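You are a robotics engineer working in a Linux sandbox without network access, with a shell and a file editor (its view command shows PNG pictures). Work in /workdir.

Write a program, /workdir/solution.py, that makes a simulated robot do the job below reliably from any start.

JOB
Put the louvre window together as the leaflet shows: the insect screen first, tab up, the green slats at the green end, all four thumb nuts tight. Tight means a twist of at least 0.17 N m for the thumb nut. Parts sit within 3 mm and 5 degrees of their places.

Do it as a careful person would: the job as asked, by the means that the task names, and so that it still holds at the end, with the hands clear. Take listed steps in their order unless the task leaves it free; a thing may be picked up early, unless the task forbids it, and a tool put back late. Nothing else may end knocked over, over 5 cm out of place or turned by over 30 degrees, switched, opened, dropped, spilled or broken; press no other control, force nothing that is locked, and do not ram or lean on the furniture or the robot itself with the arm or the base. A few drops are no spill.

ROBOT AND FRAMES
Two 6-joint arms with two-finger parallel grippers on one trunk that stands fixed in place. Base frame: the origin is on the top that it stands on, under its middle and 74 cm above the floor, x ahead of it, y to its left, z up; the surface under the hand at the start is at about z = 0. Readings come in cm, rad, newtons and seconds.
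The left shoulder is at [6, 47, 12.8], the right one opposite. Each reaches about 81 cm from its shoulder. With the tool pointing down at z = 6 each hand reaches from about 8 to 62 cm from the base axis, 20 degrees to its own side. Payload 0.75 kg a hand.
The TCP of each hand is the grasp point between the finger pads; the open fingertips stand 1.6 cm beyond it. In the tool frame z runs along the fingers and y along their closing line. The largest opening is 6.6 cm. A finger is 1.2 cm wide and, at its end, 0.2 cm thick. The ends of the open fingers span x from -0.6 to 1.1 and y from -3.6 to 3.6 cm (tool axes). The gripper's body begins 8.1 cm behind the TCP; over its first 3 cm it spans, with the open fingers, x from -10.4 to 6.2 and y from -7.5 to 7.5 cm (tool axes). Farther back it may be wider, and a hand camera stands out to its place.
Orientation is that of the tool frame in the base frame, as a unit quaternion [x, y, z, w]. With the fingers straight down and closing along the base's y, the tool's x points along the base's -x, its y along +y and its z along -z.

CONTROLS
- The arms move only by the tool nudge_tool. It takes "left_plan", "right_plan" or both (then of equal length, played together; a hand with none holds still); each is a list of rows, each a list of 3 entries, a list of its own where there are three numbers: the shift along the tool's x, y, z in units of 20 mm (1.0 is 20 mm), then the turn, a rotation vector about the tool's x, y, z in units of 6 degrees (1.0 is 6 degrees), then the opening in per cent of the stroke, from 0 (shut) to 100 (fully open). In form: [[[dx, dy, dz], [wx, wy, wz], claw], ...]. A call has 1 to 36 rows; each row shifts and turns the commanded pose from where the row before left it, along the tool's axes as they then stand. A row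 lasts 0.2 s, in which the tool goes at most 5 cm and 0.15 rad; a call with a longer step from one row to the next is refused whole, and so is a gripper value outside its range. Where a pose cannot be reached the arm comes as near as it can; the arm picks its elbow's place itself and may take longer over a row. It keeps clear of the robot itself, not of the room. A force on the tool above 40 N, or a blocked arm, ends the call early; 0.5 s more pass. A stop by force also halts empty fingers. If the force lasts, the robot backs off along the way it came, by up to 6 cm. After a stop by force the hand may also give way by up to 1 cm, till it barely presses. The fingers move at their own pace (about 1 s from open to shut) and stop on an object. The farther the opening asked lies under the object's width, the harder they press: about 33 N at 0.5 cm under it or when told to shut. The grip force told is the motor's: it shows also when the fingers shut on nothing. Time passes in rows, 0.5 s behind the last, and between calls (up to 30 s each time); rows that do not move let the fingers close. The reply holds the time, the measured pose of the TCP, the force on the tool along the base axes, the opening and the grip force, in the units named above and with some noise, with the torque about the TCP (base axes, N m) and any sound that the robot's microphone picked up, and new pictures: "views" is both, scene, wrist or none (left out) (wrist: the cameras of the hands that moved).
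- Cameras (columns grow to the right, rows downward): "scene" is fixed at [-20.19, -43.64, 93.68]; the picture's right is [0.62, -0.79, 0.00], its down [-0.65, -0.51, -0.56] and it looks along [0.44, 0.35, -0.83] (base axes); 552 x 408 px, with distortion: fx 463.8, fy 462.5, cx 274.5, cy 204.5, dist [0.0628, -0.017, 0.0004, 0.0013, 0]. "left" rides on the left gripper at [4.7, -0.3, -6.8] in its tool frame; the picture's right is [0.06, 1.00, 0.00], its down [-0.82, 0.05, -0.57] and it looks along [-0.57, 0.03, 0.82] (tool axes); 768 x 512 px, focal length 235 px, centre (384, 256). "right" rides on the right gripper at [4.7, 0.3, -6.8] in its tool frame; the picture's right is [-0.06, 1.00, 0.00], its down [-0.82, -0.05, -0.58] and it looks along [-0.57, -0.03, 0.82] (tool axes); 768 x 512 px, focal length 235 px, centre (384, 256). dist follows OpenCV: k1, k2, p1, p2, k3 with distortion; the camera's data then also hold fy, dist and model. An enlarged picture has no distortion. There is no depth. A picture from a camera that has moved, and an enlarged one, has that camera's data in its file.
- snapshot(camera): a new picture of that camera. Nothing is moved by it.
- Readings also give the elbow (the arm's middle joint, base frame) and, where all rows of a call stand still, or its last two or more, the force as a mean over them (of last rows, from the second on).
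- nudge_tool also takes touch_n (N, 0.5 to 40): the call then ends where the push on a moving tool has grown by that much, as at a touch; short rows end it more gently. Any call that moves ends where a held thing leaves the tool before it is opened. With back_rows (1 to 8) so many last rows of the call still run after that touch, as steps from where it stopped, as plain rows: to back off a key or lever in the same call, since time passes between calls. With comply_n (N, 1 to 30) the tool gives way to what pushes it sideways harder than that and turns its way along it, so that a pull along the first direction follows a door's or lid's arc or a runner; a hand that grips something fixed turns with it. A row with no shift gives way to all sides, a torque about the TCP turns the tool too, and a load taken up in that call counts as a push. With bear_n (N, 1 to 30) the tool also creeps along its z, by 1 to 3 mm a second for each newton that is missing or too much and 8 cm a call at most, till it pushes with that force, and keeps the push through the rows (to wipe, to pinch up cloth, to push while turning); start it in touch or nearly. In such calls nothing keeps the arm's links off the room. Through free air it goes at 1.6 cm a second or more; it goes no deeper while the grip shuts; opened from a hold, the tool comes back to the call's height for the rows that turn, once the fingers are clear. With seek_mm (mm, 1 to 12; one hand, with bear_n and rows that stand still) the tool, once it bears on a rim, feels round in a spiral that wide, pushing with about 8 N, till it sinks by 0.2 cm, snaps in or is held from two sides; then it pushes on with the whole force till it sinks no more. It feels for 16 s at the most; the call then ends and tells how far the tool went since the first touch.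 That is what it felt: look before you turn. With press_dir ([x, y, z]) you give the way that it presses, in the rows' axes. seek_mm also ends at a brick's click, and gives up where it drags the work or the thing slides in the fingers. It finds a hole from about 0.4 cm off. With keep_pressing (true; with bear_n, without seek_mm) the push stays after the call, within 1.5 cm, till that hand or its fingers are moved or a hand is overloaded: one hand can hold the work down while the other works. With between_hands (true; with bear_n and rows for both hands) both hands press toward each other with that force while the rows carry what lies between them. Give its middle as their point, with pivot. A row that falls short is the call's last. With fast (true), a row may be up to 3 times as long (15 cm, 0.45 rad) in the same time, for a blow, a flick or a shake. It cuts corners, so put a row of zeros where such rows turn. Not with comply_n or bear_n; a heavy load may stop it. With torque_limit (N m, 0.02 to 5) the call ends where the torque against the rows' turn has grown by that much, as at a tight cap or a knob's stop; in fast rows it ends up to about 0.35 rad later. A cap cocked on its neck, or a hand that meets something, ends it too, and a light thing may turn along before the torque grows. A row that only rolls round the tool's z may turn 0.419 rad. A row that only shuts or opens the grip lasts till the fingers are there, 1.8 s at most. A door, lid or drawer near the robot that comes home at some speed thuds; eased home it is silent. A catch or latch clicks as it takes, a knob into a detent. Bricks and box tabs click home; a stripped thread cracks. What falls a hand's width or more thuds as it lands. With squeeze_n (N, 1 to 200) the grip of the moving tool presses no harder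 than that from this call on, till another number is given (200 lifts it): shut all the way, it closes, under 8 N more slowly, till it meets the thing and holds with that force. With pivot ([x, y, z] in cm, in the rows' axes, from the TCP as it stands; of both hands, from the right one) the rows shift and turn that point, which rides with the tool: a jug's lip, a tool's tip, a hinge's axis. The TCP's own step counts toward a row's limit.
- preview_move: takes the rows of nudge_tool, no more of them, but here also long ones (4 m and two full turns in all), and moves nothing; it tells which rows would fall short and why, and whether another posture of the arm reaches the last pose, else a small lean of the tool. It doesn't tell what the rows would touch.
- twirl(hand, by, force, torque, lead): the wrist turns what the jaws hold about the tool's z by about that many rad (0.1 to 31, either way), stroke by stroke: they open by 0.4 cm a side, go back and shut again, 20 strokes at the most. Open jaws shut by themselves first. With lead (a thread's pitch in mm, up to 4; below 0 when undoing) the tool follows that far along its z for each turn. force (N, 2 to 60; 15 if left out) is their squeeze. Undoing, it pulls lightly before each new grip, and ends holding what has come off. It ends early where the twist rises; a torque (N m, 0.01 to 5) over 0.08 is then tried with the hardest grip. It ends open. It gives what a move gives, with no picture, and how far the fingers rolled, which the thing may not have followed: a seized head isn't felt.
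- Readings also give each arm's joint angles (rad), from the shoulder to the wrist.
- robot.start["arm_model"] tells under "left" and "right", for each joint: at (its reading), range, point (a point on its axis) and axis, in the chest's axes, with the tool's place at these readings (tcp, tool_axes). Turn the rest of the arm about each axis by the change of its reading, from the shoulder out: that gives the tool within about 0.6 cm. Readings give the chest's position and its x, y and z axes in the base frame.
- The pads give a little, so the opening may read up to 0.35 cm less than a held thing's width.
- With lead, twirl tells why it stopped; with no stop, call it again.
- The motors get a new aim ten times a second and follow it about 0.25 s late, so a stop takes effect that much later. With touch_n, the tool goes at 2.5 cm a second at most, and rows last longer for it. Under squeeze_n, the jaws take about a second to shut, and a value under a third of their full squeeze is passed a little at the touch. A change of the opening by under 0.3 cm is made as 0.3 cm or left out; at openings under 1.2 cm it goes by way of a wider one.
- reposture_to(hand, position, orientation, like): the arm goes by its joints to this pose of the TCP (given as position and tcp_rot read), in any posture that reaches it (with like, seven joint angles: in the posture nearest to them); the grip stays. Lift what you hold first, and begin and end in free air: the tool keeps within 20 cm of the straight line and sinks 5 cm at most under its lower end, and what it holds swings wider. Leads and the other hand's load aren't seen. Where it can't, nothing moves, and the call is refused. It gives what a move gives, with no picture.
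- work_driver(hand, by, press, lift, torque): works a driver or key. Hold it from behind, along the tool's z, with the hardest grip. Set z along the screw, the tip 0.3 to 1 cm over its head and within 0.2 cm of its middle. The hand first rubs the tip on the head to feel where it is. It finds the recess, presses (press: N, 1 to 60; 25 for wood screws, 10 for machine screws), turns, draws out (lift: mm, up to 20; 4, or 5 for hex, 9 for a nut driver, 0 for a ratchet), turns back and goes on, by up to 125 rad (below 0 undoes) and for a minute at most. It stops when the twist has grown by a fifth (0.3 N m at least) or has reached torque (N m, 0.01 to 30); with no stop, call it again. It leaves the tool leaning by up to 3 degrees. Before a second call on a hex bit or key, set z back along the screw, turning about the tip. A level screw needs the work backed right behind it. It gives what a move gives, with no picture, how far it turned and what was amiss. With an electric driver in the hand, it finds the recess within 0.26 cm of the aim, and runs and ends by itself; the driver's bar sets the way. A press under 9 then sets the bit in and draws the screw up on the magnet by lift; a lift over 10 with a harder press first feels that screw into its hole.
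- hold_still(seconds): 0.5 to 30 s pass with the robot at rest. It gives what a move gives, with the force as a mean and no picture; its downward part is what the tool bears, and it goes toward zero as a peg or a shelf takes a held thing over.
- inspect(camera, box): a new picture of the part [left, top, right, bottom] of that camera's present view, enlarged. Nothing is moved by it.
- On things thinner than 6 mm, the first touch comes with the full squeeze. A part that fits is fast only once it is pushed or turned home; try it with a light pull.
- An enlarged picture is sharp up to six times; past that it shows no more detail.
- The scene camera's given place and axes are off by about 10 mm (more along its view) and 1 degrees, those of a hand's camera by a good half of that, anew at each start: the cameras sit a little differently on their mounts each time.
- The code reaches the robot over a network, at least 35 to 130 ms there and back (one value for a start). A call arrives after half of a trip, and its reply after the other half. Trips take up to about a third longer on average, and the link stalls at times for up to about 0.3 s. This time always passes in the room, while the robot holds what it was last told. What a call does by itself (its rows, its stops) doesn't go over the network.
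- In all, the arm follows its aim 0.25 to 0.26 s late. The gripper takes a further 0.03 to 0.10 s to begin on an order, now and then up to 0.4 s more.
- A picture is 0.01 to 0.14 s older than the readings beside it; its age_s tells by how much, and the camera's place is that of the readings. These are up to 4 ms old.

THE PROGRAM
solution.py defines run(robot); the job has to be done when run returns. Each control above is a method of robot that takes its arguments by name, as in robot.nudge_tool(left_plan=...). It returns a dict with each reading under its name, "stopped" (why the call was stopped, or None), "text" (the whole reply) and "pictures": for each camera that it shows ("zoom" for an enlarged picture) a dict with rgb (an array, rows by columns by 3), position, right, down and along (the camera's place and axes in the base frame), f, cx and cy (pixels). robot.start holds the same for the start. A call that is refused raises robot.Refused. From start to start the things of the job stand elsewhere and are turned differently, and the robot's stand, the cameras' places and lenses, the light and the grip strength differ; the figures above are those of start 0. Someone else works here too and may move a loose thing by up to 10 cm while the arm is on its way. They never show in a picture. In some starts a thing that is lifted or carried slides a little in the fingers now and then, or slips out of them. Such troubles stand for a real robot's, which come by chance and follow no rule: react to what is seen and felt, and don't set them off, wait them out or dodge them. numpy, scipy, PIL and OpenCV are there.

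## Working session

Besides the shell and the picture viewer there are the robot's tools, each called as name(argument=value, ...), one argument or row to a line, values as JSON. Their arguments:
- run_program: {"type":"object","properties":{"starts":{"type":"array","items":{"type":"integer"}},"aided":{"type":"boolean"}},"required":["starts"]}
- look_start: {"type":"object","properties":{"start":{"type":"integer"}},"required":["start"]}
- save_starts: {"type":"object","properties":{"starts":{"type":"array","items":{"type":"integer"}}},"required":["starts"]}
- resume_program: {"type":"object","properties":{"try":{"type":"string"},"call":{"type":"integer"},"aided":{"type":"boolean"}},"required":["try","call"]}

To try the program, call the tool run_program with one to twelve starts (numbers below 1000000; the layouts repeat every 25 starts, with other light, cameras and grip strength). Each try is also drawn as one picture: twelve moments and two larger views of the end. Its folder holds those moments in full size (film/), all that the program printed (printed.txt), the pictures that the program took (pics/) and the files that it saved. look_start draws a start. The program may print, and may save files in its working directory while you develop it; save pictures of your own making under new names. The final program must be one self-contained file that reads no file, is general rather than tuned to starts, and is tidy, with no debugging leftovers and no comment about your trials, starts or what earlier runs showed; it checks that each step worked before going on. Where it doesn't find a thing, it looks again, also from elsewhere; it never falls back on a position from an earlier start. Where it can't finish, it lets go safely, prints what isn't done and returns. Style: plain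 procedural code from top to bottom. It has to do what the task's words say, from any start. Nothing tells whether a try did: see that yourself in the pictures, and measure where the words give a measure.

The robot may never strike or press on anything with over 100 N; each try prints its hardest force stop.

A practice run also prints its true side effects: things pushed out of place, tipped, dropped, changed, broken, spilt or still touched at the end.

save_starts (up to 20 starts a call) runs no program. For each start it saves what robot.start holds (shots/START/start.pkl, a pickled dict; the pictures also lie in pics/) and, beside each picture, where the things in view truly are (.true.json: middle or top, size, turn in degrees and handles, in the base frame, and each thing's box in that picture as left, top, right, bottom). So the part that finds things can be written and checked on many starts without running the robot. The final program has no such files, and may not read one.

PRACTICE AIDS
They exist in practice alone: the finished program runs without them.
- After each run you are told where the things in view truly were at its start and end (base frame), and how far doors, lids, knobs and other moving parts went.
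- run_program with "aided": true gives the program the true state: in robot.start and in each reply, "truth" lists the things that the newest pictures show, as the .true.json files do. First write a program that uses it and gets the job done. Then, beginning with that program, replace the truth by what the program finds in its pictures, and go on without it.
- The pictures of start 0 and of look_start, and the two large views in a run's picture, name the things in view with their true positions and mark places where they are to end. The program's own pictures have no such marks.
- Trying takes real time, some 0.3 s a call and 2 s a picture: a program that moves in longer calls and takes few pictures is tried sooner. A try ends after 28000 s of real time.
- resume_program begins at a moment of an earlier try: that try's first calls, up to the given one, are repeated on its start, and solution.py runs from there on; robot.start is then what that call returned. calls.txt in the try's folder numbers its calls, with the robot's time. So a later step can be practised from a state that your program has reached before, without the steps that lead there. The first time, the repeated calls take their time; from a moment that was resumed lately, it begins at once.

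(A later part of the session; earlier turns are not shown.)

```bash
cd /workdir && cat src/f_handling.py src/h_run.py
```

```text
# ---------------------------------------------------------------- finding and handling parts

LEAST_SHARE = {"frame": 0.52, "screen": 0.55, "rack": 0.55, "slat": 0.55, "strip": 0.7, "nut": 0.55}
REPEATS = {"frame": GROOVE_PITCH * EX, "rack": SLOT_PITCH * EY, "strip": 2 * EX}      # shifts that look much alike


def mounted(frame, T=None):
    """The parts that are in the frame, placed by it."""
    return [dict(part, T=(frame["T"] if T is None else T) @ part["place"]) for part in frame["parts"]]


def build_in(frame, part):
    """Makes a part one with the frame: its edges take the place of those that it covers."""
    frame["parts"].append(part)
    if part["kind"] in ("slat", "strip"):
        rows, own, (low, high) = frame["shape"]["edges"], part["shape"]["edges"].copy(), part["shape"]["boxes"][0]
        local = apply(inv(part["place"]), rows[:, :3])
        own[:, :15] = (own[:, :15].reshape(-1, 3) @ part["place"][:3, :3].T).reshape(-1, 15)
        own[:, :3] += part["place"][:3, 3]
        clear = ((local < low - 0.12) | (local > high + 0.12)).any(1)
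        frame["shape"] = dict(frame["shape"], edges=np.vstack([rows[clear], own[::2]]))


def sightings(view, thing, others, radius):
    """All level things of this kind round its last place, nearest first: (pose, pose as this hand meets it, match)."""
    kind, reach = thing["kind"], int(np.clip(1.3 * view["f"] / gap(view["T"], thing["T"])[0], 10, 28))
    yaws = [0.0] if kind == "nut" else yaw_of(thing["T"]) + np.arange(-90, 90, 4) * DEG
    guesses = search(view, thing, radius, yaws, 5) if radius else []
    fits = [best_fit(view, thing, [guess], others, reach=reach) for guess in [thing["T"], *guesses]]
    if radius and kind in REPEATS:
        best = max(fits, key=lambda item: merit(item[0]))[1]
        fits += [best_fit(view, thing, [best @ pose(k * REPEATS[kind])], others) for k in (-2, -1, 1, 2)]
    least = max(20, 0.55 * len(visible_edges(view, thing, [thing, *others])[0]))
    size, found = np.abs(thing["shape"]["edges"][:, :2]).max(0), []
    if radius < 20 or thing["kind"] != "nut": dev_log("spot", thing["kind"], least, [(result[0], result[1], T[:2, 3], yaw_of(T) / DEG) for result, T, _ in sorted(fits, key=lambda item: -merit(item[0]))[:3]]) #DEV
    for (share, count), T, camera in sorted(fits, key=lambda item: -merit(item[0])):
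        apart = all((np.abs(inv(other) @ T)[:2, 3] > 1.8 * size).any() for other, _, _ in found)
        free = kind == "frame" or not radius or not inside(T[:3, 3] + EZ * 0.7, others)
        if share > LEAST_SHARE[kind] - (0 if radius else 0.12) and count > least and apart and free:
            found.append((T, view["T"] @ inv(camera) @ T, share))
    if radius < 20 or thing["kind"] != "nut" or (found and thing["T"][2, 3] < 1): dev_draw([view], [dict(thing, T=seen) for _, seen, _ in found], others) #DEV
    return sorted(found, key=lambda item: gap(item[0], thing["T"])[0])


def inside(point, things):
    """Whether a point lies within the outer bounds of one of these things."""
    corners = [thing["shape"]["boxes"].reshape(-1, 3) for thing in things]
    return any((np.abs(apply(inv(thing["T"]), point) - (box.max(0) + box.min(0)) / 2) < np.ptp(box, axis=0) / 2).all()
               for thing, box in zip(things, corners))


def spot(view, thing, others, radius):
    """Places a thing by this view: at the nearest of its good matches within the radius."""
    found = sightings(view, thing, [*others, *(mounted(thing) if "parts" in thing else [])], radius)
    good = [item for item in found if item[2] > max(share for _, _, share in found) - 0.2]
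    if good:
        thing["T"], thing["seen"], _ = good[0]
    return bool(good)


def watch(arm, target, yaw, dip, distance):
    """Takes an empty hand to where its camera has the target in full view."""
    arm["opening"] = 100.0
    travel(arm, in_reach(arm, viewpoint(target, yaw, dip, distance)), 18)


def find(arm, thing, yaw, others=()):
    """Looks for a thing from above where it is expected, and then from other places round about."""
    centre = thing["T"][:3, 3]
    for shift, swing in (((0, 0, 0), 0), ((0, 0, 0), 40), ((-6, 8, 0), 0), ((-6, -8, 0), 25), ((7, 0, 0), 0)):
        watch(arm, centre + shift, yaw + arm["side"] * swing * DEG, 68 * DEG, 30)
        view = look(arm)[0]
        if spot(view, thing, others, 22):
            return view
    raise RuntimeError(f"the {thing['kind']} was not found")


def locate(arm, thing, others, places, heights, guesses=()):
    """Finds how a thing lies, level or not, that may have fallen near one of these places."""
    for place in places:
        centre, views, best = np.append(place[:2], 2.0), [], ((0.0, 0), None)
        for swing in (-35, 35):
            watch(arm, centre, bearing(arm, centre) + swing * DEG, 62 * DEG, 30)
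            views += look(arm)
        level = [T for view in views for z in heights
                 for T in search(view, dict(thing, T=flat(*centre[:2], 0, z)), 18, np.arange(-90, 90, 4) * DEG, 3)]
        for guess in [*guesses, *level]:
            eyes, trial = [dict(view) for view in views], dict(thing, T=guess)
            for reach, play in ((16, 1.0), (6, 0.5)):
                freedoms = [freedom([trial], trial["T"], 0.7 * play, np.array([10, 4, 3]) * DEG * play)]
                freedoms += [freedom([eye], eye["tool"], 0.1 * play, 0.2 * DEG * play) for eye in eyes]
                result = fit(eyes, [trial], freedoms, others, reach)[0]
            dev_log("  locate", result, trial["T"][:3, 3], rotvec(trial["T"][:3, :3]) / DEG, "from", guess[:3, 3]) #DEV
            if result[1] > 50 and merit(result) > merit(best[0]):
                best = (result, trial["T"])
        dev_draw(views, [dict(thing, T=best[1])] if best[1] is not None else [], others, "loc") #DEV
        if best[0][0] > LEAST_SHARE[thing["kind"]]:
            thing["T"] = best[1]
            dev_log("NOTE located", thing["kind"], best[0], best[1][:3, 3], rotvec(best[1][:3, :3]) / DEG) #DEV
            return
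    raise RuntimeError(f"the {thing['kind']} was not found")


def stray(A, B, points):
    """How far these points lie apart in the two poses, at most, along each axis of the second."""
    return np.abs(apply(inv(B) @ A, points) - points).max(0)


def settle(arm, goal, onward, points, tolerance, tries):
    """Brings the tool to rest with these points of it near their goal. As the joints stick, each try backs every
    joint off a little and lets it come in the way that it will go on."""
    q, behind = joints_for(arm, goal), joints_for(arm, shifted(goal, -onward))
    if q is None or behind is None:
        raise RuntimeError(f"the {arm['name']} hand cannot reach {goal[:3, 3].round(1)}")
    behind = behind + 0.008 * np.sign(behind - q)
    approach = [true_pose(arm, q + (behind - q) * share) for share in (1, 0.65, 0.35, 0.15, 0.05, 0)]
    for k in range(tries):
        follow(arm, straight(arm["tool"], approach[0]) + approach, rest=2)
        dev_log("  settle", stray(arm["tool"], goal, points), (arm["q"] - q) * 1000) #DEV
        if (stray(arm["tool"], goal, points) < np.array(tolerance) * (1 + 0.1 * k)).all():
            break
    relax(arm)


def shut_on(arm, thickness, squeeze=200):
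    """Shuts the fingers; tells whether they hold something of this thickness."""
    set_grip(arm, 0, squeeze_n=squeeze)
    dev_log("  width", arm["width"]) #DEV
    return max(thickness - 0.35, 0.4 * thickness) < arm["width"] < thickness + 0.15


def take(arm, thing, grasp, opening, thickness, others=(), radius=4, squeeze=200):
    """Grips a thing at a pose given in its own axes, checking on the way that it still lies there.
    Gives its pose in the tool's axes."""
    tips = np.array([(0, side * opening / 2, TIPS) for side in (1, -1)])
    for _ in range(4):
        before, arm["opening"] = thing["T"], opening / STROKE * 100
        travel(arm, thing["T"] @ grasp @ pose(-EZ * 5))
        if not spot(look(arm)[0], thing, others, radius) or gap(before, thing["T"])[0] > 3:
            raise RuntimeError(f"the {thing['kind']} is no longer where it was")
        if gap(before, thing["T"])[0] > 1.5:
            continue
        settle(arm, thing["seen"] @ grasp, (thing["seen"] @ grasp)[:3, 2], tips, (0.1, 0.15, 0.12), 4)
        before = thing["T"]
        there = spot(look(arm)[0], thing, others, 0) and gap(before, thing["T"])[0] < 0.4
        if there and gap(arm["tool"], thing["seen"] @ grasp)[0] < 0.7:
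            dev_log("gripped", thing["kind"], (inv(thing["seen"] @ grasp) @ arm["tool"])[:3, 3]) #DEV
            if shut_on(arm, thickness, squeeze):
                grip = inv(arm["tool"]) @ thing["seen"]
                return shifted(grip, EY * (inv(grasp) - grip)[1, 3])
            set_grip(arm, opening)
        dev_log("NOTE take again", thing["kind"], there, gap(arm["tool"], thing["seen"] @ grasp)) #DEV
        back_off(arm, 5)
    raise RuntimeError(f"the {thing['kind']} could not be gripped")


def back_off(arm, distance):
    move(arm, in_reach(arm, arm["tool"] @ pose(-EZ * distance)), step=1, free=False)


def hold(arm, part, grip):
    arm.update({"held": part, "grip": grip, "held width": arm["width"]})


def lift(arm, part, grip):
    hold(arm, part, grip)
    part["taken from"] = arm["tool"] @ grip
    move(arm, shifted(arm["tool"], EZ * 2.5), step=0.6, free=False)


def set_down(arm, T, opening):
    """Lowers the held part till it rests at this pose, and lets go."""
    goal = T @ inv(arm["grip"])
    settle(arm, shifted(goal, EZ * 0.4), -EZ, arm["grip"][None, :3, 3], (0.2, 0.2, 0.3), 3)
    move(arm, shifted(goal, -EZ * 0.15), step=0.3, free=False)
    let_go(arm, opening)


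def put_back(arm):
    """Lowers the held part to where it was taken from, feeling to both sides for a slot on the way."""
    goal = arm["held"]["taken from"] @ inv(arm["grip"])
    settle(arm, shifted(goal, EZ * 1.6), -EZ, arm["grip"][None, :3, 3], (0.1, 0.07, 0.3), 4)
    feeling = [shifted(goal, EZ * z + goal[:3, 1] * aside) for z, aside in ((1.1, 0), (1, 0.4), (0.9, -0.4), (0.7, 0), (0, 0))]
    move(arm, *feeling, step=0.2, free=False)
    dev_log("put back", (arm["tool"] - goal)[:3, 3], DEV["reply"][arm["name"] + "_ft_force"]) #DEV
    let_go(arm, min(arm["width"] + 1.5, STROKE))
    back_off(arm, 6)


def hand_over(giver, taker, grasp, thickness):
    """The other hand takes the held part in the air, at a pose given in the part's own axes."""
    part, taker["opening"] = giver["held"], 55.0
    goal = part["T"] @ grasp
    travel(taker, goal @ pose(-EZ * 7))
    settle(taker, goal, goal[:3, 2], np.zeros((1, 3)), (0.2, 0.15, 0.2), 3)
    if not shut_on(taker, thickness):
        raise RuntimeError(f"the {part['kind']} could not be handed over")
    grip = inv(taker["tool"]) @ part["T"]
    let_go(giver, min(giver["width"] + 2, STROKE))
    hold(taker, part, shifted(grip, EY * (inv(grasp) - grip)[1, 3]))
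    back_off(giver, 7)


def relate(frame, part, arm, watcher):
    """Looks from both hands how the part lies in the frame, and how in the fingers if it is held."""
    views, about, best = look(arm, watcher), arm["tool"] if arm["held"] else part["T"], None
    for slip, swing in ((1, 0), (3, 0), (2, 10), (2, -10)):
        local, eyes = dict(frame, T=frame["seen"]), [dict(view) for view in views]
        trial = dict(part, T=about @ pose(R=turn(EY * swing * DEG)) @ inv(about) @ part["T"])
        for reach, play, loose in ((10 + 5 * slip, 1.0, slip), (5, 0.5, 0.5)):
            freedoms = [freedom([local], local["T"], np.array([0.3, 0.3, 0.15]) * play, np.array([0.4, 0.4, 1]) * DEG * play),
                        freedom([trial], about, np.array([0.3, 0.1, 0.3]) * loose, np.array([1, 3, 1]) * DEG * loose),
                        freedom(eyes[1:], eyes[1]["tool"], 0.3 * play, 0.6 * DEG * play)]
            results = fit(eyes, [local, trial], freedoms, mounted(frame, local["T"]), reach)
        rel = inv(local["T"]) @ trial["T"] #DEV
        if slip < 2: dev_draw(eyes, [local, trial], mounted(frame, local["T"])) #DEV
        dev_log("relate", part["kind"], results, "off place", (inv(part["place"]) @ rel)[:3, 3], rotvec((inv(part["place"]) @ rel)[:3, :3]) / DEG, "grip", (inv(arm["tool"]) @ trial["T"])[:3, 3], rotvec((inv(trial["T"]) @ part["T"])[:3, :3]) / DEG, "frame", local["T"][:3, 3], rotvec(local["T"][:3, :3]) / DEG) #DEV
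        if results[0][0] > 0.42 and results[1][0] > (best[0] + 0.03 if best else 0.47):
            best = (results[1][0], local["T"], trial["T"])
        if best and best[0] > max(LEAST_SHARE[part["kind"]], 0.6) + 0.1:
            break
    if not best:
        raise RuntimeError(f"the {part['kind']} is not where it should be")
    _, frame["seen"], part["T"] = best
    if arm["held"]:
        slid = inv(arm["grip"]) @ inv(arm["tool"]) @ part["T"] #DEV
        if gap(arm["grip"], inv(arm["tool"]) @ part["T"])[0] > 0.6 or (part["kind"] != "nut" and gap(arm["grip"], inv(arm["tool"]) @ part["T"])[1] > 5 * DEG): dev_log("NOTE slid", part["kind"], slid[:3, 3], rotvec(slid[:3, :3]) / DEG) #DEV
        arm["grip"] = inv(arm["tool"]) @ part["T"]
    return inv(frame["seen"]) @ part["T"]


def tool_for(arm, frame, place):
    """The tool pose that puts the held part at this place in the frame."""
    return frame["seen"] @ place @ inv(arm["grip"])


def bring(arm, frame, place):
    """Carries the held part to hang at a place over the frame."""
    frame["seen"] = frame["T"]
    low = min(apply(arm["held"]["T"], arm["held"]["shape"]["edges"][:, :3])[:, 2]) - arm["tool"][2, 3]
    travel(arm, in_reach(arm, tool_for(arm, frame, place)), STUD_TOP + 2.5 - low)


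def enter(arm, frame, watcher, flush, across, corners, aside=(0.3, -0.35, -0.25), bias=(0, 0, 0), guided=False):
    """Works the held part into an opening that it barely fits, from the place where it is flush with the rim:
    one end dips in, is drawn against its wall, and then the other end follows."""
    def stage(near, far, shift):
        tilt = np.cross(EZ, across) * (far - near) / np.ptp(corners @ across)
        return tool_for(arm, frame, flush @ pose(shift - EZ * (near + far) / 2, turn(tilt)))

    onward, part = -(frame["seen"] @ flush)[:3, 2], arm["held"]
    for change in (0, 0, 0.1, -0.1, 0.15, -0.15):
        first, second, third = np.outer(aside, across) + bias + change * np.cross(EZ, across)
        if guided:
            move(arm, stage(-0.6, -1.5, first), step=0.5, free=False)
        else:
            settle(arm, stage(-0.6, -1.8, first), onward, apply(arm["grip"], corners), (0.15, 0.15, 0.35), 4)
        move(arm, stage(0.8, -0.5, first), stage(0.8, -0.5, second), stage(1.0, 1.0, third), step=0.5, free=False)
        depths = -apply(inv(flush) @ relate(frame, part, arm, watcher), corners)[:, 2]
        dev_log("entered", part["kind"], depths, DEV["reply"][arm["name"] + "_ft_force"]) #DEV
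        if depths.min() > 0.4:
            return
        move(arm, shifted(arm["tool"], -1.8 * onward), step=0.5, free=False)
        relate(frame, part, arm, watcher)
    raise RuntimeError(f"the {part['kind']} does not go into the frame")


def let_go(arm, opening):
    relax(arm)
    arm["held"] = None
    set_grip(arm, opening)


def in_place(frame, part, place, corners):
    """Counts the part as built in if this pose in the frame is its place."""
    dev_log("left", part["kind"], stray(place, part["place"], corners)) #DEV
    if (stray(place, part["place"], corners) < (0.8, 0.8, 0.35)).all():
        if part["kind"] == "strip":
            part["place"] = flat(*place[:2, 3], yaw_of(place), FRAME_H)
        build_in(frame, part)
        return True
    return False


def leave(arm, frame, watcher, corners, opening):
    """Takes the held part the rest of the way to its place, lets go and checks that it lies there."""
    part = arm["held"]
    for push in (0, 0.2, 0.4):
        move(arm, tool_for(arm, frame, part["place"] @ pose(-EZ * push)), step=0.7, free=False)
        let_go(arm, opening)
        move(arm, shifted(arm["tool"], 6 * (frame["seen"] @ part["place"])[:3, 2]), step=1)
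        if in_place(frame, part, relate(frame, part, arm, watcher), corners):
            return
        move(arm, part["T"] @ inv(arm["grip"]), step=1)
        if not shut_on(arm, arm["held width"] + 0.15):
            break
        hold(arm, part, inv(arm["tool"]) @ part["T"])
    raise RuntimeError(f"the {part['kind']} does not go home")


# ---------------------------------------------------------------- the job

def stand_clear(arms):
    """Draws both hands back from the work and parks them; what they hold they keep."""
    for arm in sorted(arms, key=lambda hand: hand["held"] is not None):
        if not arm["held"]:
            set_grip(arm, min(arm["width"] + 1.5, STROKE))
        if arm["tool"][2, 3] < 15 or arm["other"]["held"]:
            back_off(arm, 7)
        park(arm)


def persist(step, left, right, frame, *things):
    """Does a step; where it goes wrong, looks where the frame is and begins it anew."""
    for tries in range(6):
        try:
            if tries:
                stand_clear((left, right))
                looker = left if right["held"] else right
                find(looker, frame, -looker["side"] * 80 * DEG)
                park(looker)
            return step(left, right, frame, *things, again=tries > 0)
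        except RuntimeError as trouble:
            last = trouble
            dev_log("NOTE retry", trouble) #DEV
    raise last


def give_up(arms):
    """Puts what the hands hold back where it was taken, and parks them."""
    stand_clear(arms)
    for arm in arms:
        if arm["held"]:
            travel(arm, shifted(arm["held"]["taken from"] @ inv(arm["grip"]), EZ * 3))
            put_back(arm)
            park(arm)


def run(robot):
    left, right = arms = wake(robot)
    frame = {"kind": "frame", "shape": frame_shape(), "T": flat(31, -5, 0), "parts": []}
    undone = ["the insect screen", "the slats", "the cover strips", "the thumb nuts"]
    cell = {"arms": arms, "frame": frame} #DEV
    try:
        calibrate(arms, frame)
        dev_save("cal", cell) #DEV
        rack = survey_rack(left, frame)
        cell["rack"] = rack #DEV
        park(left)

        screen = {"kind": "screen", "shape": screen_shape(), "T": flat(*frame["T"][:2, 3] - (0, 23), 0)}
        persist(fit_screen, left, right, frame, screen)
        park(left)
        undone.pop(0)
        dev_save("screen", cell) #DEV

        persist(turn_frame, left, right, frame, rack)
        park(right)
        for k in range(6):
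            dev_save(f"slat{k}", cell) #DEV
            persist(fit_slat, left, right, frame, rack, k)
        park(left)
        undone.pop(0)

        for side in (1, -1):
            dev_save(f"strip{side}", cell) #DEV
            strip = {"kind": "strip", "shape": strip_shape(), "T": flat(36, frame["T"][1, 3] - 36, 0, STRIP_REST)}
            persist(fit_strip, left, right, frame, strip, side)
        park(right)
        undone.pop(0)

        rack["shape"] = rack_shape([])
        for stud in ((-STUD_X, STUD_Y), (STUD_X, -STUD_Y), (STUD_X, STUD_Y), (-STUD_X, -STUD_Y)):
            dev_save(f"nut{len(frame['parts']) - 9}", cell) #DEV
            persist(fit_nut, left, right, frame, rack, {}, stud)
        undone.pop(0)
        park(left)
        print("The louvre window is together.")
    except (RuntimeError, robot.Refused) as trouble:
        print(f"Stopped, as {trouble}. Not done: {', '.join(undone) or 'parking the hands'}.")
        dev_log("FAILED", trouble) #DEV
        try:
            give_up(arms)
        except (RuntimeError, robot.Refused) as trouble:
            print(f"The hands could not be cleared, as {trouble}.")
    dev_summary() #DEV
```

```bash
cd /workdir && cat src/g_steps.py
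```

```text
# ---------------------------------------------------------------- the steps of the leaflet

def facing(T, yaw):
    """This pose or its half turn, whichever points more nearly this way."""
    return T if abs(wrap(yaw_of(T) - yaw)) <= np.pi / 2 else T @ flat(0, 0, np.pi)


def trail(part):
    """The places round which a lost part is looked for: where it was taken, and where it was last held."""
    first, last = part.get("taken from", part["T"])[:3, 3], part["T"][:3, 3]
    return [first, last, (first + last) / 2 + EX * 6, (first + last) / 2 - EX * 6]


def fit_screen(left, right, frame, screen, again):
    screen["place"] = inv(frame["T"]) @ facing(frame["T"], 0) @ pose(EZ * LEDGE_H)
    corners, heading = np.array([(x, y, 0) for x, y in oblong(SCREEN_L, SCREEN_W)]), yaw_of(screen["place"])
    if not right["held"]:
        if again:
            locate(right, screen, [frame], trail(screen), (0, 4, FRAME_H), [frame["T"] @ screen["place"]])
        else:
            find(right, screen, 90 * DEG, [frame])
        screen["T"] = facing(screen["T"], yaw_of(frame["T"] @ screen["place"]))
        if in_place(frame, screen, inv(frame["T"]) @ screen["T"], corners):
            return
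        grasp = upright(0, 0, TIPS + 0.85, 90 * DEG)
        lift(right, screen, take(right, screen, grasp, 3.5, 2 * TAB_HALF[0], [frame], 0 if again else 4))
    bring(right, frame, flat(0, 0, heading, STUD_TOP + 1.5))
    watch(left, frame["T"][:3, 3] + EZ * 6, -70 * DEG, 42 * DEG, 35)
    relate(frame, screen, right, left)
    enter(right, frame, left, flat(0, 0, heading, FRAME_H), EY, corners)
    enter(right, frame, left, flat(0, 0, heading, RAIL_H), EX, corners, guided=True)
    leave(right, frame, left, corners, 3.0)


def survey_rack(left, frame):
    """Finds the board with the slats; gives it with its slats in the order of fitting, the green ones first."""
    slats = [{"kind": "slat", "mix": ANY, "number": number} for number in range(6)]
    rack = {"kind": "rack", "shape": rack_shape(slats), "T": flat(*frame["T"][:2, 3] + (0, 24), -90 * DEG)}
    for yaw in (-45, -20, -65):
        view = find(left, rack, yaw * DEG, [frame])
        greens = np.array([greenness(view, rack["seen"] @ slot(slat["number"])) for slat in slats])
        order = np.argsort(-greens)
        dev_log("greens", greens) #DEV
        if np.isfinite(greens).all() and greens[order[1]] - greens[order[2]] > 0.12:
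            rack["slats"] = [slats[k] for k in [*sorted(order[:2]), *sorted(order[2:])]]
            for k, slat in enumerate(rack["slats"]):
                mix = GREEN if k < 2 else ANY
                slat.update(mix=mix, shape=slat_shape(mix), place=groove(k))
            return rack
    raise RuntimeError("the green slats cannot be told from the white ones")


def greenness(view, T):
    """How green the face of a slat at this pose looks."""
    points = apply(T, [(x, 0, SLAT[2] - 0.5) for x in np.linspace(-7.5, 7.5, 30)])
    columns, rows = np.clip(project(view, points)[0], 0, np.array(view["mask"].shape[::-1]) - 1).astype(int).T
    colours = view["image"][rows, columns][~view["mask"][rows, columns]]
    return np.median((colours[:, 1] - colours[:, 0]) / (colours.mean(1) + 10)) if len(colours) > 4 else np.nan


def groove(k, out=0.0):
    """The pose in the frame of a slat in the k-th groove from the green end, drawn out by so much."""
    return pose(GROOVE_END - k * GROOVE_PITCH * EX - out * GROOVE_DOWN, np.column_stack([EY, -GROOVE_UP, -GROOVE_DOWN]))


def turn_frame(left, right, frame, rack, again):
    """Slides the frame round till its grooves slope away from the left arm, which can then reach into them."""
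    edge = apply(rack["T"], [(x, y, 0) for x, y in oblong(*BOARD_HALF)])[:, 1].min()
    goal = flat(25, min(edge - FRAME_L - 1.8, -4), -90 * DEG)
    side = -np.sign(frame["T"][1, 1] + 0.3 * frame["T"][0, 1])
    grip = take(right, frame, upright(0, side * STUD_Y, FRAME_H - 0.4, np.pi), 5.5, FRAME_W - LINER_IN)
    stages = [right["tool"] @ grip, goal]
    if gap(*stages)[1] > 20 * DEG:
        stages[1:1] = [flat(25, edge - 22, yaw) for yaw in (yaw_of(frame["T"]), yaw_of(goal))]
    follow(right, [T @ inv(grip) for A, B in zip(stages, stages[1:]) for T in straight(A, B, 1.0)], free=False)
    let_go(right, 5.5)
    back_off(right, 7)
    frame["T"] = goal
    find(right, frame, 90 * DEG)
    dev_log("turned", frame["T"][:2, 3], yaw_of(frame["T"]) / DEG, "goal", goal[:2, 3]) #DEV
    if gap(frame["T"], goal)[0] > 1.5 or gap(frame["T"], goal)[1] > 8 * DEG:
        raise RuntimeError("the frame could not be turned")


def slat_grasp():
    return upright(-2.3, 0, SLAT[2] - 1.4, 0)


def locate_slat(left, frame, rack, slat, others):
    """Finds a slat that may have fallen: in its slot, leaning on a neighbour, lying down, or where it was let go."""
    home = rack["T"] @ slot(slat["number"])
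    guesses = [home] + [home @ pose((0, side * foot, BOARD_H - SLOT_FOOT), turn(-EX * side * lean * DEG))
                        for side in (1, -1) for foot, lean in ((-1.2, 68), (0, 52), (1.2, 33))]
    if gap(slat.setdefault("T", home), frame["T"] @ slat["place"])[0] < 2:
        guesses.append(slat["T"])
    lying = {"kind": "slat", "shape": lying_slat_shape(slat["mix"])}
    locate(left, lying, others, trail(slat), (0, 1, BOARD_H, SLOT_FOOT + SLAT[2], FRAME_H), [T @ inv(LYING) for T in guesses])
    slat["T"] = lying["T"] @ LYING
    return lying


def take_leaning_slat(left, slat, neighbour):
    """Squeezes a slat upright against the neighbour that it leans on, and takes it where it then stands higher."""
    along, foot = (inv(neighbour) @ slat["T"])[:2, 3]

    def tool(across, z):
        return neighbour @ upright(along, np.sign(foot) * across, z - SLOT_FOOT + TIPS, 0)

    widths = np.linspace(min(abs(foot) + 1.5, STROKE), 1.4, 9)
    left["opening"] = widths[0] / STROKE * 100
    travel(left, tool(widths[0] / 2 - 0.7, 8))
    settle(left, tool(widths[0] / 2 - 0.7, BOARD_H), -EZ, np.zeros((1, 3)), (0.3, 0.15, 0.1), 3)
    for width in widths[1:]:
        left["opening"] = width / STROKE * 100
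        move(left, tool(width / 2 - 0.7, BOARD_H + 0.05), step=0.2, free=False)
        dev_log("  squeeze", left["width"], (left["tool"] - tool(width / 2 - 0.7, BOARD_H))[:3, 3], DEV["reply"]["left_ft_force"], DEV["reply"]["left_gripper_force"]) #DEV
    dev_draw(look(left), [], [], "sq") #DEV
    move(left, tool(0.1, SLOT_FOOT + SLAT[2] + 0.25), tool(0.35, SLOT_FOOT + SLAT[2] + 0.25), step=0.5)
    if not shut_on(left, 2 * SLAT[1]):
        raise RuntimeError("a leaning slat could not be gripped")
    lift(left, slat, inv(tool(0, left["tool"][2, 3] - TIPS)) @ neighbour @ pose((along, 0, BOARD_H - SLOT_FOOT)))


def change_grip(left, right, slat, shown):
    """The right hand holds the slat by its end and stands it up, while the left one takes it anew by its faces."""
    meeting = flat(28, 12, -90 * DEG, 24) @ pose(R=turn(-EY * 30 * DEG))
    travel(left, meeting @ shown @ inv(left["grip"]))
    hand_over(left, right, upright(SLAT[0] - 0.6, 0, SLAT[2] / 2, np.pi, 90 * DEG), 2 * SLAT[1])
    move(right, meeting @ pose(-EZ * SLAT[2] / 2) @ inv(right["grip"]))
    hand_over(right, left, slat_grasp(), 2 * SLAT[1])
    park(right)


def recover_slat(left, right, rack, slat, lying, standing, others):
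    """Gets a slat into the left hand, whether it stands, leans on one of those that stand, or lies."""
    top = apply(slat["T"], EZ * SLAT[2])
    props = [T for T in (rack["T"] @ slot(other["number"]) for other in standing) if abs(apply(inv(T), top)[1]) < 1.2]
    if props and top[2] > BOARD_H + 1.2 and slat["T"][2, 3] < BOARD_H + 1:
        take_leaning_slat(left, slat, props[0])
        change_grip(left, right, slat, pose(-EZ * SLAT[2] / 2))
    elif slat["T"][2, 2] > np.cos(40 * DEG):
        lift(left, slat, take(left, slat, slat_grasp(), 2.4, 2 * SLAT[1], others, 0))
    else:
        lying["T"] = facing(lying["T"], bearing(left, top))
        lift(left, slat, take(left, lying, upright(0, 0, TIPS - 0.05, 0), STROKE, SLAT[2], others, 0, 12) @ LYING)
        change_grip(left, right, slat, LYING)


def fit_slat(left, right, frame, rack, k, again):
    slat, ends = rack["slats"][k], np.array([(e * SLAT[0], 0, 0) for e in (1, -1)])
    others = [frame, *mounted(frame)]
    if again and not left["held"]:
        rack["shape"] = rack_shape(rack["slats"][k + 1:])
        find(left, rack, -60 * DEG, others)
        lying = locate_slat(left, frame, rack, slat, [rack, *others])
        if in_place(frame, slat, inv(frame["T"]) @ slat["T"], ends + EZ * SLAT[2]):
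            return
        recover_slat(left, right, rack, slat, lying, rack["slats"][k + 1:], [rack, *others])
    elif not left["held"]:
        rack["shape"], stand = rack_shape(rack["slats"][k:]), slot(slat["number"])
        lift(left, slat, take(left, rack, stand @ slat_grasp(), 2.4, 2 * SLAT[1], others) @ stand)
    bring(left, frame, groove(k, 9))
    watch(right, apply(frame["T"], groove(k, 8.6)[:3, 3] + EZ * 2), 110 * DEG, (50 if k < 5 else 38) * DEG, 24)
    relate(frame, slat, left, right)
    mouth = (FRAME_H - GROOVE_END[2]) / np.sin(GROOVE_SLOPE)
    enter(left, frame, right, groove(k, mouth), EX, ends, bias=(0, 0.12, 0))
    leave(left, frame, right, ends + EZ * SLAT[2], 1.5)


def fit_strip(left, right, frame, strip, side, again):
    strip["place"], flush = [flat(0, side * STUD_Y, np.pi, z) for z in (FRAME_H, STUD_TOP)]
    holes, others = np.array([(e * STUD_X, 0, 0) for e in (1, -1)]), [frame, *mounted(frame)]
    if not right["held"]:
        if again:
            locate(right, strip, others, trail(strip), (0, STRIP_REST, 4, FRAME_H + 0.5))
        else:
            find(right, strip, 45 * DEG, others)
        if in_place(frame, strip, facing(inv(frame["T"]) @ strip["T"], np.pi), holes):
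            return
        strip["T"] = facing(strip["T"], 30 * DEG)
        lift(right, strip, take(right, strip, upright(-2.2, 0, TIPS + 0.05, 0), 4.0, 2 * STRIP[1], (), 0 if again else 4))
    bring(right, frame, flush @ pose(EZ * 2))
    watch(left, apply(frame["T"], (-2, side * STUD_Y, STUD_TOP)), (-50 if side > 0 else -115) * DEG, 42 * DEG, 28)
    relate(frame, strip, right, left)
    enter(right, frame, left, flush, EX, holes, aside=(-0.1, 0.1, 0))
    leave(right, frame, left, holes, 4.0)
    park(left)


def nuts_in_sight(left, centre, others, dip, distance):
    """The loose nuts round a place, on the table, the board or a cover strip; the nearest comes first."""
    watch(left, centre, bearing(left, centre), dip, distance)
    view, found, nuts = look(left)[0], [], []
    for z in (0, BOARD_H, FRAME_H + STRIP[2]):
        for over in (False, True):
            model = {"kind": "nut", "shape": nut_shape(over), "T": flat(*centre[:2], 0, z), "upside down": over}
            found += [(share - 0.08 * over, dict(model, T=T)) for T, _, share in sightings(view, model, others, 20)
                      if z == 0 or inside(T[:3, 3] - EZ * 0.3, others)]
    for share, nut in sorted(found, key=lambda item: -item[0]):
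        dev_log("  nut", distance, share, nut["T"][:3, 3], "OVER" if nut["upside down"] else "") #DEV
        if all(gap(nut["T"], other["T"])[0] > 2 for other in nuts):
            nuts.append(nut)
    return sorted(nuts, key=lambda nut: np.linalg.norm(nut["T"][:3, 3] - centre))


def find_nuts(left, rack, others, places):
    """Looks at these places and round the board till it sees a loose nut; gives it and its neighbours."""
    around = rack["T"][:3, 3] + [(x, y, 0) for x, y in ((3, 15), (20, 8), (-16, 8), (-8, 17), (13, 17), (-22, -2), (20, -3))]
    for centre in [*places, *np.maximum(around, (8, -60, 0))]:
        for nut in nuts_in_sight(left, np.append(centre[:2], 0), others, 72 * DEG, 32):
            nuts = nuts_in_sight(left, nut["T"][:3, 3], others, 52 * DEG, 22)
            if nuts and gap(nuts[0]["T"], nut["T"])[0] < 3:
                return nuts
    raise RuntimeError("a thumb nut was not found")


def nut_yaw(arm, frame, rack, nuts):
    """The way to turn the hand over the first nut so that the fingers have the most room."""
    def beside(thing, half, points):
        outside = np.maximum(np.abs(apply(inv(thing["T"]), points)[:, :2]) - half, 0)
        return np.linalg.norm(outside, axis=1).min() if T[2, 3] < 1 else 9

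    def room(yaw):
        tips = apply(T @ flat(0, 0, yaw), [(0, 2.3, 0), (0, -2.3, 0)])
        hand = apply(T @ flat(0, 0, yaw), [(0, 4.5, 0), (0, -4.5, 0), (-6, 0, 0)])
        near = [np.linalg.norm(tips - other["T"][:3, 3], axis=1).min() - NUT_R for other in nuts[1:]]
        return min(beside(rack, BOARD_HALF, tips), beside(frame, (FRAME_L, FRAME_W), hand), *near, 2.5) - 0.3 * abs(yaw - ahead)

    T = nuts[0]["T"]
    ahead = bearing(arm, T[:3, 3])
    return max(ahead + np.arange(-90, 91, 15) * DEG, key=room)


def nut_grasp(yaw, lean=0.0, height=0.95):
    return upright(0, 0, height, yaw, lean) @ pose(-EZ)


def turn_nut_over(arm, nut, stand):
    """Rolls a nut that lies upside down between the open fingers onto its rim, and then onto its hub."""
    for middle, grip_height, next_middle in ((0.6, 0.9, NUT_R), (NUT_R, NUT_R, 0.98)):
        grasp, rest = stand @ nut_grasp(0, -37 * DEG, grip_height), stand @ pose(EZ * next_middle, turn(-EY * 85 * DEG))
        move(arm, shifted(arm["tool"], EZ), shifted(grasp, EZ))
        settle(arm, grasp, -EZ, EZ[None], (0.15, 0.2, 0.15), 4)
        if not shut_on(arm, 2 * NUT_R):
            raise RuntimeError("a thumb nut could not be turned over")
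        hold(arm, nut, inv(arm["tool"]) @ stand @ pose(EZ * middle))
        move(arm, shifted(arm["tool"], EZ * 1.2), shifted(rest @ inv(arm["grip"]), EZ * 1.2))
        set_down(arm, rest, 4.4)


def fetch_nut(left, frame, rack, nut):
    """Takes a loose nut from straight above. One that lies upside down, or so near the arm's foot that the hand
    has to lean, is first stood in the middle of the board."""
    others, stand = [frame, rack, *mounted(frame)], flat(*rack["T"][:2, 3], 0, BOARD_H)
    places = trail(nut)[:2] if "T" in nut else []
    for _ in range(4):
        nuts = find_nuts(left, rack, others, places)
        nut.update(nuts[0])
        cramped = max(16.8 - np.linalg.norm((nut["T"][:3, 3] - left["shoulder"])[:2]), 0)
        yaw = bearing(left, nut["T"][:3, 3]) if cramped else nut_yaw(left, frame, rack, nuts)
        lean = -np.arcsin((cramped + 1) / WRIST) if cramped else 0.0
        lift(left, nut, take(left, nut, nut_grasp(yaw, lean), 4.0, 2 * NUT_R, others))
        if not cramped and not nut["upside down"]:
            return
        dev_log("NOTE to the board", nut["taken from"][:2, 3], lean / DEG, nut["upside down"]) #DEV
        travel(left, shifted(stand @ flat(0, 0, -yaw) @ inv(left["grip"]), EZ * 2))
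        set_down(left, stand @ flat(0, 0, -yaw), 4.4)
        if nut["upside down"]:
            turn_nut_over(left, nut, stand)
        back_off(left, 5)
        places = [stand[:3, 3]]
    raise RuntimeError("no thumb nut could be taken upright")


def nut_place(arm, frame, stud, z):
    """The pose in the frame of the held nut over a point, with the hand's camera looking along the frame."""
    turned = flat(0, 0, 0 if arm["side"] > 0 else np.pi) @ upright(0, 0, 0, 0) @ arm["grip"]
    return flat(*stud, yaw_of(turned), z)


def pass_nut(left, right, frame, nut):
    """The left hand sets its nut down on a cover strip, where the right hand takes it."""
    nut["place"] = nut_place(left, frame, (-4, -STUD_Y), FRAME_H + STRIP[2])
    bring(left, frame, nut["place"] @ pose(EZ * 3))
    watch_nut(right, frame, nut)
    relate(frame, nut, left, right)
    set_down(left, frame["seen"] @ nut["place"], 4.0)
    back_off(left, 4)
    park(left)
    nut["T"] = flat(*(frame["T"] @ nut["place"])[:2, 3], 0, FRAME_H + STRIP[2])
    lift(right, nut, take(right, nut, nut_grasp(90 * DEG), 4.0, 2 * NUT_R, [frame, *mounted(frame)], 3))


def watch_nut(watcher, frame, nut):
    target = apply(frame["T"], nut["place"][:3, 3])
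    watch(watcher, target, np.arctan2(target[1] - 48 * watcher["side"], target[0] - 27), 28 * DEG, 27)


def start_nut(arm, frame, watcher, flush):
    """Presses the held nut lightly onto the pointed tip of its stud."""
    nut = arm["held"]
    for change in ((0, 0), (0, 0), (0.1, 0), (-0.1, 0), (0, 0.1), (0, -0.1)):
        aim = flush @ pose((*change, 0))
        settle(arm, tool_for(arm, frame, aim @ pose(EZ * 0.4)), -EZ, arm["grip"][None, :3, 3], (0.07, 0.07, 0.3), 6)
        move(arm, tool_for(arm, frame, aim @ pose(-EZ * 0.4)), step=0.3, free=False)
        offset = (inv(flush) @ relate(frame, nut, arm, watcher))[:3, 3]
        dev_log("started", offset, DEV["reply"][arm["name"] + "_ft_force"]) #DEV
        if np.hypot(*offset[:2]) < 0.22 and offset[2] < -0.09:
            return
        move(arm, shifted(arm["tool"], EZ * 1.5), step=0.5, free=False)
        relate(frame, nut, arm, watcher)
    raise RuntimeError("a nut does not go onto its stud")


def regrip_nut(arm, base, angle):
    """Opens, rolls back to this angle and grips the nut again, whose base is at that height. An odd number of
    quarter turns between two grips keeps the hand centred on it."""
    centre = np.append(arm["tool"][:2, 3], base + TIPS + 0.4)
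    let_go(arm, 4.8)
    roll(arm, angle)
    if np.abs(arm["tool"][:3, 3] - centre).max() > 0.25:
        settle(arm, pose(centre, arm["tool"][:3, :3]), -0.5 * EZ, np.zeros((1, 3)), (0.15, 0.15, 0.2), 4)
    return shut_on(arm, 2 * NUT_R)


def tighten(arm, frame, base):
    """Screws the nut down stroke by stroke from this height; gives the twist that it takes in the end."""
    sense, torque = np.sign(arm["axis"][5] @ arm["home"][:3, 2]), arm["name"] + "_torque"
    seat, arm["held"] = frame["seen"][2, 3] + FRAME_H + STRIP[2], None
    for stroke in range(14):
        start = arm["q"][5]
        reply = roll(arm, 2.3 * sense, 0.2, torque_limit=0.14)
        base = max(base - abs(arm["q"][5] - start) * PITCH, seat)
        dev_log("stroke", arm["tool"][:3, 3], arm["q"][5], arm["width"], reply[arm["name"] + "_ft_force"], reply[torque]) #DEV
        if reply["stopped"] or reply[torque][2] > TIGHT:
            break
        if not regrip_nut(arm, base, -2.3 * sense):
            return 0.0
        if stroke < 1:
            move(arm, shifted(arm["tool"], -EZ * 0.15), free=False)
    twists = []
    for _ in range(4):
        for _ in range(2):
            twists.append(roll(arm, arm["aim"][5] + 0.2 * sense, 0.1)[torque][2])
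            dev_log("twist", twists, arm["tool"][:3, 3], arm["q"][5], arm["width"]) #DEV
            if twists[-1] > 2 * TIGHT:
                return twists[-1]
        if not regrip_nut(arm, base, arm["q"][5] - np.copysign(np.pi / 2, arm["q"][5])):
            break
    return max(twists)


def fit_nut(left, right, frame, rack, nut, stud, again):
    if not left["held"] and not right["held"]:
        fetch_nut(left, frame, rack, nut)
    target = apply(frame["T"], (*stud, 0))
    arm, watcher = sorted((left, right), key=lambda hand: np.linalg.norm(target - hand["shoulder"]))
    if right["held"]:
        arm, watcher = right, left
    elif arm is right:
        pass_nut(left, right, frame, nut)
    nut["place"], flush = [nut_place(arm, frame, stud, z) for z in (FRAME_H + STRIP[2], STUD_TOP)]
    bring(arm, frame, flush @ pose(EZ * 3))
    watch_nut(watcher, frame, nut)
    relate(frame, nut, arm, watcher)
    start_nut(arm, frame, watcher, flush)
    base = frame["seen"][2, 3] + STUD_TOP - 0.2
    for _ in range(3):
        twist_reached = tighten(arm, frame, base)
        let_go(arm, 4.0)
        nut["T"] = flat(*arm["tool"][:2, 3], 0, frame["seen"][2, 3] + FRAME_H + STRIP[2])
        frame["seen"] = shifted(frame["seen"], (nut["T"] - frame["seen"] @ nut["place"])[:3, 3])
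        back_off(arm, 3)
        place = relate(frame, nut, arm, watcher)
        dev_log("nut done", twist_reached, (place - nut["place"])[:3, 3]) #DEV
        if twist_reached > 1.3 * TIGHT and gap(place, nut["place"])[0] < 0.3:
            build_in(frame, nut)
            frame["T"] = flat(*frame["seen"][:2, 3], yaw_of(frame["seen"]))
            return park(right)
        base = nut["T"][2, 3]
        move(arm, pose(nut["T"][:3, 3] + EZ * (TIPS + 0.4), arm["tool"][:3, :3]), step=0.5)
        if not regrip_nut(arm, base, 0.0):
            break
    raise RuntimeError("a thumb nut is not tight")
```

```bash
cd /workdir && cat devkit.py xdrop.py mk12.py rp.py && python3 rp.py 045_start8 266 277; grep -n "NOTE\|STOP" runs/045_start8/log.txt | head -50; ls runs/045_start8/o | grep loc
```

```text
import pickle,time,os,json,sys
np.set_printoptions(precision=2,suppress=True,linewidth=250)
DEV=dict(n=0,time=0,calls=0,truth=None,pics=0)
def _fmt(x):
    if isinstance(x,(float,np.floating)): return f'{x:.2f}'
    if isinstance(x,np.ndarray): return '['+' '.join(_fmt(v) for v in x)+']'
    if isinstance(x,(list,tuple)): return '('+' '.join(_fmt(v) for v in x)+')'
    return str(x)
def dev_log(*a):
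    with open('log.txt','a') as f: f.write(f"{DEV['calls']:4d} {DEV['time']:6.1f} "+' '.join(_fmt(x) for x in a)+'\n')
def dev_reply(arm,reply):
    DEV['time']=reply.get('time',0);DEV['calls']+=1;DEV['reply']=reply
    if reply.get('truth'): DEV['truth']=reply['truth']
    with open('replies.txt','a') as f: f.write(f"--- {DEV['calls']} {arm['name']} "+' | '.join(l for l in reply['text'].split('\n') if not l.startswith((arm['other']['name']+'_',arm['other']['name']+' joints','chest')))+'\n')
def dev_draw(views,sought,others=(),tag=''):
    os.makedirs('o',exist_ok=True);ims=[]
    for view in views:
        im=(255*(view['image'].clip(0,255)/255)**0.75).astype(np.uint8)[:,:,::-1].copy()
        im[view['mask']]=im[view['mask']]//4*3+np.array([30,0,0],np.uint8)
        for t in sought:
            P,px,n,m=visible_edges(view,t,list(sought)+list(others))
            if not len(P): continue
            o,s=edge_candidates(view,px,n,m,3);mt=(s*np.exp(-.5*(o/0.8)**2)).max(1)
            for p,k in zip(px,mt): cv2.circle(im,tuple((p*16).astype(int)),12,(0,255,0) if k>.4 else (0,0,255),-1,cv2.LINE_AA,4)
        ims.append(im[::-1,::-1])
    DEV['n']+=1
    name=f"o/{DEV['calls']:04d}_{DEV['n']%10}{tag}"
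    cv2.imwrite(name+'.jpg',np.hstack(ims),[1,92])
    slim=lambda ts:[{k:v for k,v in t.items() if k in('kind','T','place','mix')} for t in ts]
    pickle.dump(([dict(v,image=cv2.imencode('.png',v['image'].round().clip(0,255).astype(np.uint8))[1],mask=np.packbits(v['mask']),size=v['mask'].shape) for v in views],slim(sought),slim(others),DEV['truth']),open(name+'.pkl','wb'))
def dev_save(name,cell):
    arms=cell['arms'];robot=arms[0]['robot']
    for a in arms: a['robot']=None
    pickle.dump((cell,DEV['calls']),open(f'state_{name}.pkl','wb'))
    for a in arms: a['robot']=robot
    dev_log('SAVED',name)
def dev_load(path,robot):
    cell,DEV['calls']=pickle.load(open(path,'rb'))
    for a in cell['arms']: a['robot']=robot
    return cell
def dev_truth(*names):
    for t in DEV['truth'] or []:
        if any(n in t['name'] for n in names): dev_log('   TRUE',t['name'],t['centre'],t['yaw'],t['tilt'],t['foot_top_z'])

def dev_summary():
    L=open('log.txt').read().split('\n')
    n=lambda w:sum(w in l for l in L)
    print('twists',[l.split()[4] for l in L if 'nut done' in l],'entered',n('entered'),'gripped',n('gripped'),'started',n('started'),'|',' ; '.join(l[:100] for l in L if ('STOP' in l and 'torque grew' not in l) or 'FAILED' in l or 'NOTE' in l))

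def dev_slat_truth(near,name='slat'):
    ts=[t for t in DEV['truth'] if t['name'].endswith(name)]
    t=min(ts,key=lambda t:np.hypot(*(np.array(t['centre'][:2])-near[:2]))-10*(t['tilt']>8))
    return t['centre'],t['yaw'],t['tilt'],t['foot_top_z']
_lift=lift
DROPPED=set();RNG=np.random.default_rng(SEED)
def lift(arm,part,grip):
    _lift(arm,part,grip)
    if id(part) in DROPPED or part['kind'] not in KINDS: return
    DROPPED.add(id(part));DEV.setdefault('keep',[]).append(part)
    h=RNG.uniform(0.5,7);side=RNG.normal(size=3)*(0.25,0.25,0)*(1+h/4)
    T=in_reach(arm,shifted(arm['tool'],EZ*h+side))@pose(R=turn(RNG.normal(size=3)*2*DEG))
    move(arm,T)
    arm['held']=None;w=arm['width']
    set_grip(arm,w+1.2);set_grip(arm,0)
    look(arm)
    ts=[t for t in DEV['truth'] if part['kind'] in t['name'] and 'board' not in t['name'] and 'rest' not in t['name'] and 'cover nut' not in t['name']]
    t=min(ts,key=lambda t:np.hypot(*(np.array(t['centre'][:2])-T[:2,3]))-10*(t['tilt']>8 and t['centre'][1]>9 and part['kind']=='slat')) if ts else None
    dev_log('NOTE DROP',part['kind'],part.get('number'),h+2.5,t and (t['centre'],t['yaw'],t['tilt'],t['foot_top_z']))
    raise RuntimeError('dropped')
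def dev_summary():
    for l in open('log.txt').read().split('\n'):
        if ('STOP' in l and 'torque grew' not in l) or 'FAILED' in l or ('NOTE' in l and 'retry dropped' not in l and 'located' not in l): print(l[:4]+l[11:120])
import sys,re
run,seed=sys.argv[1],sys.argv[2]
open('x12.py','w').write(f"SEED={seed};KINDS=('slat',)\n"+open('xdrop.py').read()+f'''
def run(robot):
    cell=dev_load('/workdir/runs/{run}/state_slat0.pkl',robot)
    (left,right),frame,rack=cell['arms'],cell['frame'],cell['rack']
    try:
        for k in range(6):
            dev_save(f"slat{{k}}", cell)
            persist(fit_slat, left, right, frame, rack, k)
    except RuntimeError as e: dev_log('FAILED',e); give_up(cell['arms'])
    dev_summary()
''')
import sys,re
run,a,b=sys.argv[1],int(sys.argv[2]),int(sys.argv[3])
for l in open(f'/workdir/runs/{run}/replies.txt'):
    m=re.match(r'--- (\d+) (\w+)',l)
    if not m or not a<=int(m[1])<=b: continue
    g=lambda k:(re.search(k+r': ([^|]*)',l) or [0,''])[1].strip()
    ex=[p.strip() for p in l.split('|') if not re.match(r'\s*(---.*time|left_|right_|left joints|right joints)',p)]
    print(m[1],m[2][0],g('time'),g('_position'),'F',g('_ft_force'),'T',g('_torque'),'w',g('_width'),g('angles'),' '.join(ex)[:200])
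266 l 555.1 [18.8, 30.48, 22.29] F [1.9, -3.4, 1.6] T [-0.03, -0.13, 0.04] w 6.6 [0.836, -0.555, 0.0, 2.103, 0.08, 1.513, -0.997] 
267 l 556.0 [18.82, 30.51, 22.29] F [-0.3, -0.2, 0.6] T [0.01, -0.04, 0.05] w 6.6 [0.834, -0.555, 0.0, 2.103, 0.08, 1.513, -1.0] 
268 l 556.8 [18.83, 30.52, 22.29] F [-1.1, -0.8, -0.8] T [0.0, -0.05, 0.04] w 6.6 [0.834, -0.555, 0.0, 2.103, 0.08, 1.513, -1.0] 
269 l 561.7 [9.99, 26.36, 22.4] F [0.3, -0.9, 1.2] T [0.12, 0.06, 0.02] w 6.6 [1.517, -0.555, 0.0, 2.105, -0.145, 1.513, 0.902] 
270 l 562.5 [9.96, 26.35, 22.38] F [1.4, 0.0, -0.1] T [0.01, -0.01, -0.04] w 6.6 [1.52, -0.555, 0.0, 2.105, -0.145, 1.513, 0.904] 
271 l 563.4 [9.95, 26.35, 22.39] F [-0.4, -1.1, -0.8] T [0.0, 0.05, 0.02] w 6.6 [1.52, -0.557, 0.0, 2.105, -0.145, 1.513, 0.904] 
272 l 571.6 [10.89, 22.81, 7.4] F [-0.5, -1.2, 2.2] T [0.13, -0.02, 0.04] w 6.6 [1.702, -0.232, 0.0, 2.433, -0.501, 0.99, 0.216] 
273 l 572.5 [10.91, 22.81, 7.33] F [0.5, -1.9, -1.2] T [0.03, 0.0, 0.02] w 6.6 [1.702, -0.232, 0.0, 2.435, -0.503, 0.988, 0.216] 
274 l 573.4 [10.91, 22.81, 7.33] F [-0.6, -1.2, 0.2] T [0.06, -0.06, 0.02] w 6.6 [1.702, -0.232, 0.0, 2.435, -0.503, 0.988, 0.216] 
275 l 576.2 [12.6, 22.51, 2.98] F [-11.2, 7.7, 33.0] T [0.71, 1.14, 0.06] w 6.58 [1.627, -0.105, 0.0, 2.498, -0.592, 0.794, 0.283] 
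276 l 578.5 [12.67, 22.42, 2.98] F [-0.8, 0.2, 8.3] T [0.08, 0.4, -0.05] w 6.55 [1.625, -0.105, 0.0, 2.498, -0.595, 0.791, 0.281] stops so far: 1, the hardest at 50 N stopped in row 9 (left hand): the force on the tool passed its limit at 50 N (the readings are from after the stop); the commanded pose is now the measured one
277 l 579.6 [12.67, 22.42, 2.99] F [0.1, 1.7, 4.3] T [0.01, 0.17, -0.05] w 6.58 [1.625, -0.105, 0.0, 2.498, -0.595, 0.791, 0.281] stops so far: 1, the hardest at 50 N
7: 107  234.0 NOTE DROP slat 1 6.33 ((22.90 21.80 3.50) -97.00 52 (1.60 5.50))
8: 107  234.0 NOTE retry dropped
47: 128  274.7 NOTE located slat (0.93 145) [23.28 21.64 3.41] [-31.24 -28.77 80.15]
77: 193  400.7 NOTE DROP slat 4 5.66 ((33.40 20.20 3.30) -97.00 0 (0.50 6.10))
78: 193  400.7 NOTE retry dropped
103: 214  445.0 NOTE located slat (0.89 129) [33.67 20.17 3.23] [-65.79 73.76 -74.14]
124: 250  518.4 NOTE DROP slat 0 4.97 ((13.20 23.00 1.20) -97.00 112 (0.00 2.40))
125: 250  518.4 NOTE retry dropped
165: 271  563.4 NOTE located slat (0.93 230) [13.48 22.85 1.10] [-18.23 -16.27 82.25]
169: 275  576.2 STOP left stopped in row 9 (left hand): the force on the tool passed its limit at 50 N (the readings are from after the stop); the commanded pose is now the measured one
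170: 276  578.5 NOTE retry the left hand was stopped on its way
210: 297  620.4 NOTE located slat (0.92 230) [13.46 22.87 1.10] [-18.21 -16.22 82.28]
213: 300  630.3 STOP left stopped in row 11 (left hand): the force on the tool passed its limit at 44 N (the readings are from after the stop); the commanded pose is now the measured one
214: 301  633.2 NOTE retry the left hand was stopped on its way
254: 322  675.0 NOTE located slat (0.92 230) [13.45 22.86 1.11] [-18.27 -16.21 82.24]
258: 326  688.2 STOP left stopped in row 8 (left hand): the force on the tool passed its limit at 49 N (the readings are from after the stop); the commanded pose is now the measured one
259: 327  690.3 NOTE retry the left hand was stopped on its way
299: 348  732.2 NOTE located slat (0.92 230) [13.46 22.84 1.10] [-18.12 -16.27 82.35]
303: 352  744.9 STOP left stopped in row 8 (left hand): the force on the tool passed its limit at 50 N (the readings are from after the stop); the commanded pose is now the measured one
304: 353  746.9 NOTE retry the left hand was stopped on its way
344: 374  788.6 NOTE located slat (0.92 230) [13.48 22.85 1.12] [-18.26 -16.38 82.29]
347: 377  798.5 STOP left stopped in row 11 (left hand): the force on the tool passed its limit at 42 N (the readings are from after the stop); the commanded pose is now the measured one
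348: 378  801.5 NOTE retry the left hand was stopped on its way
0128_5loc.jpg
0128_5loc.pkl
0214_4loc.jpg
0214_4loc.pkl
0271_4loc.jpg
0271_4loc.pkl
0297_8loc.jpg
0297_8loc.pkl
0322_2loc.jpg
0322_2loc.pkl
0348_6loc.jpg
0348_6loc.pkl
0374_0loc.jpg
0374_0loc.pkl
```

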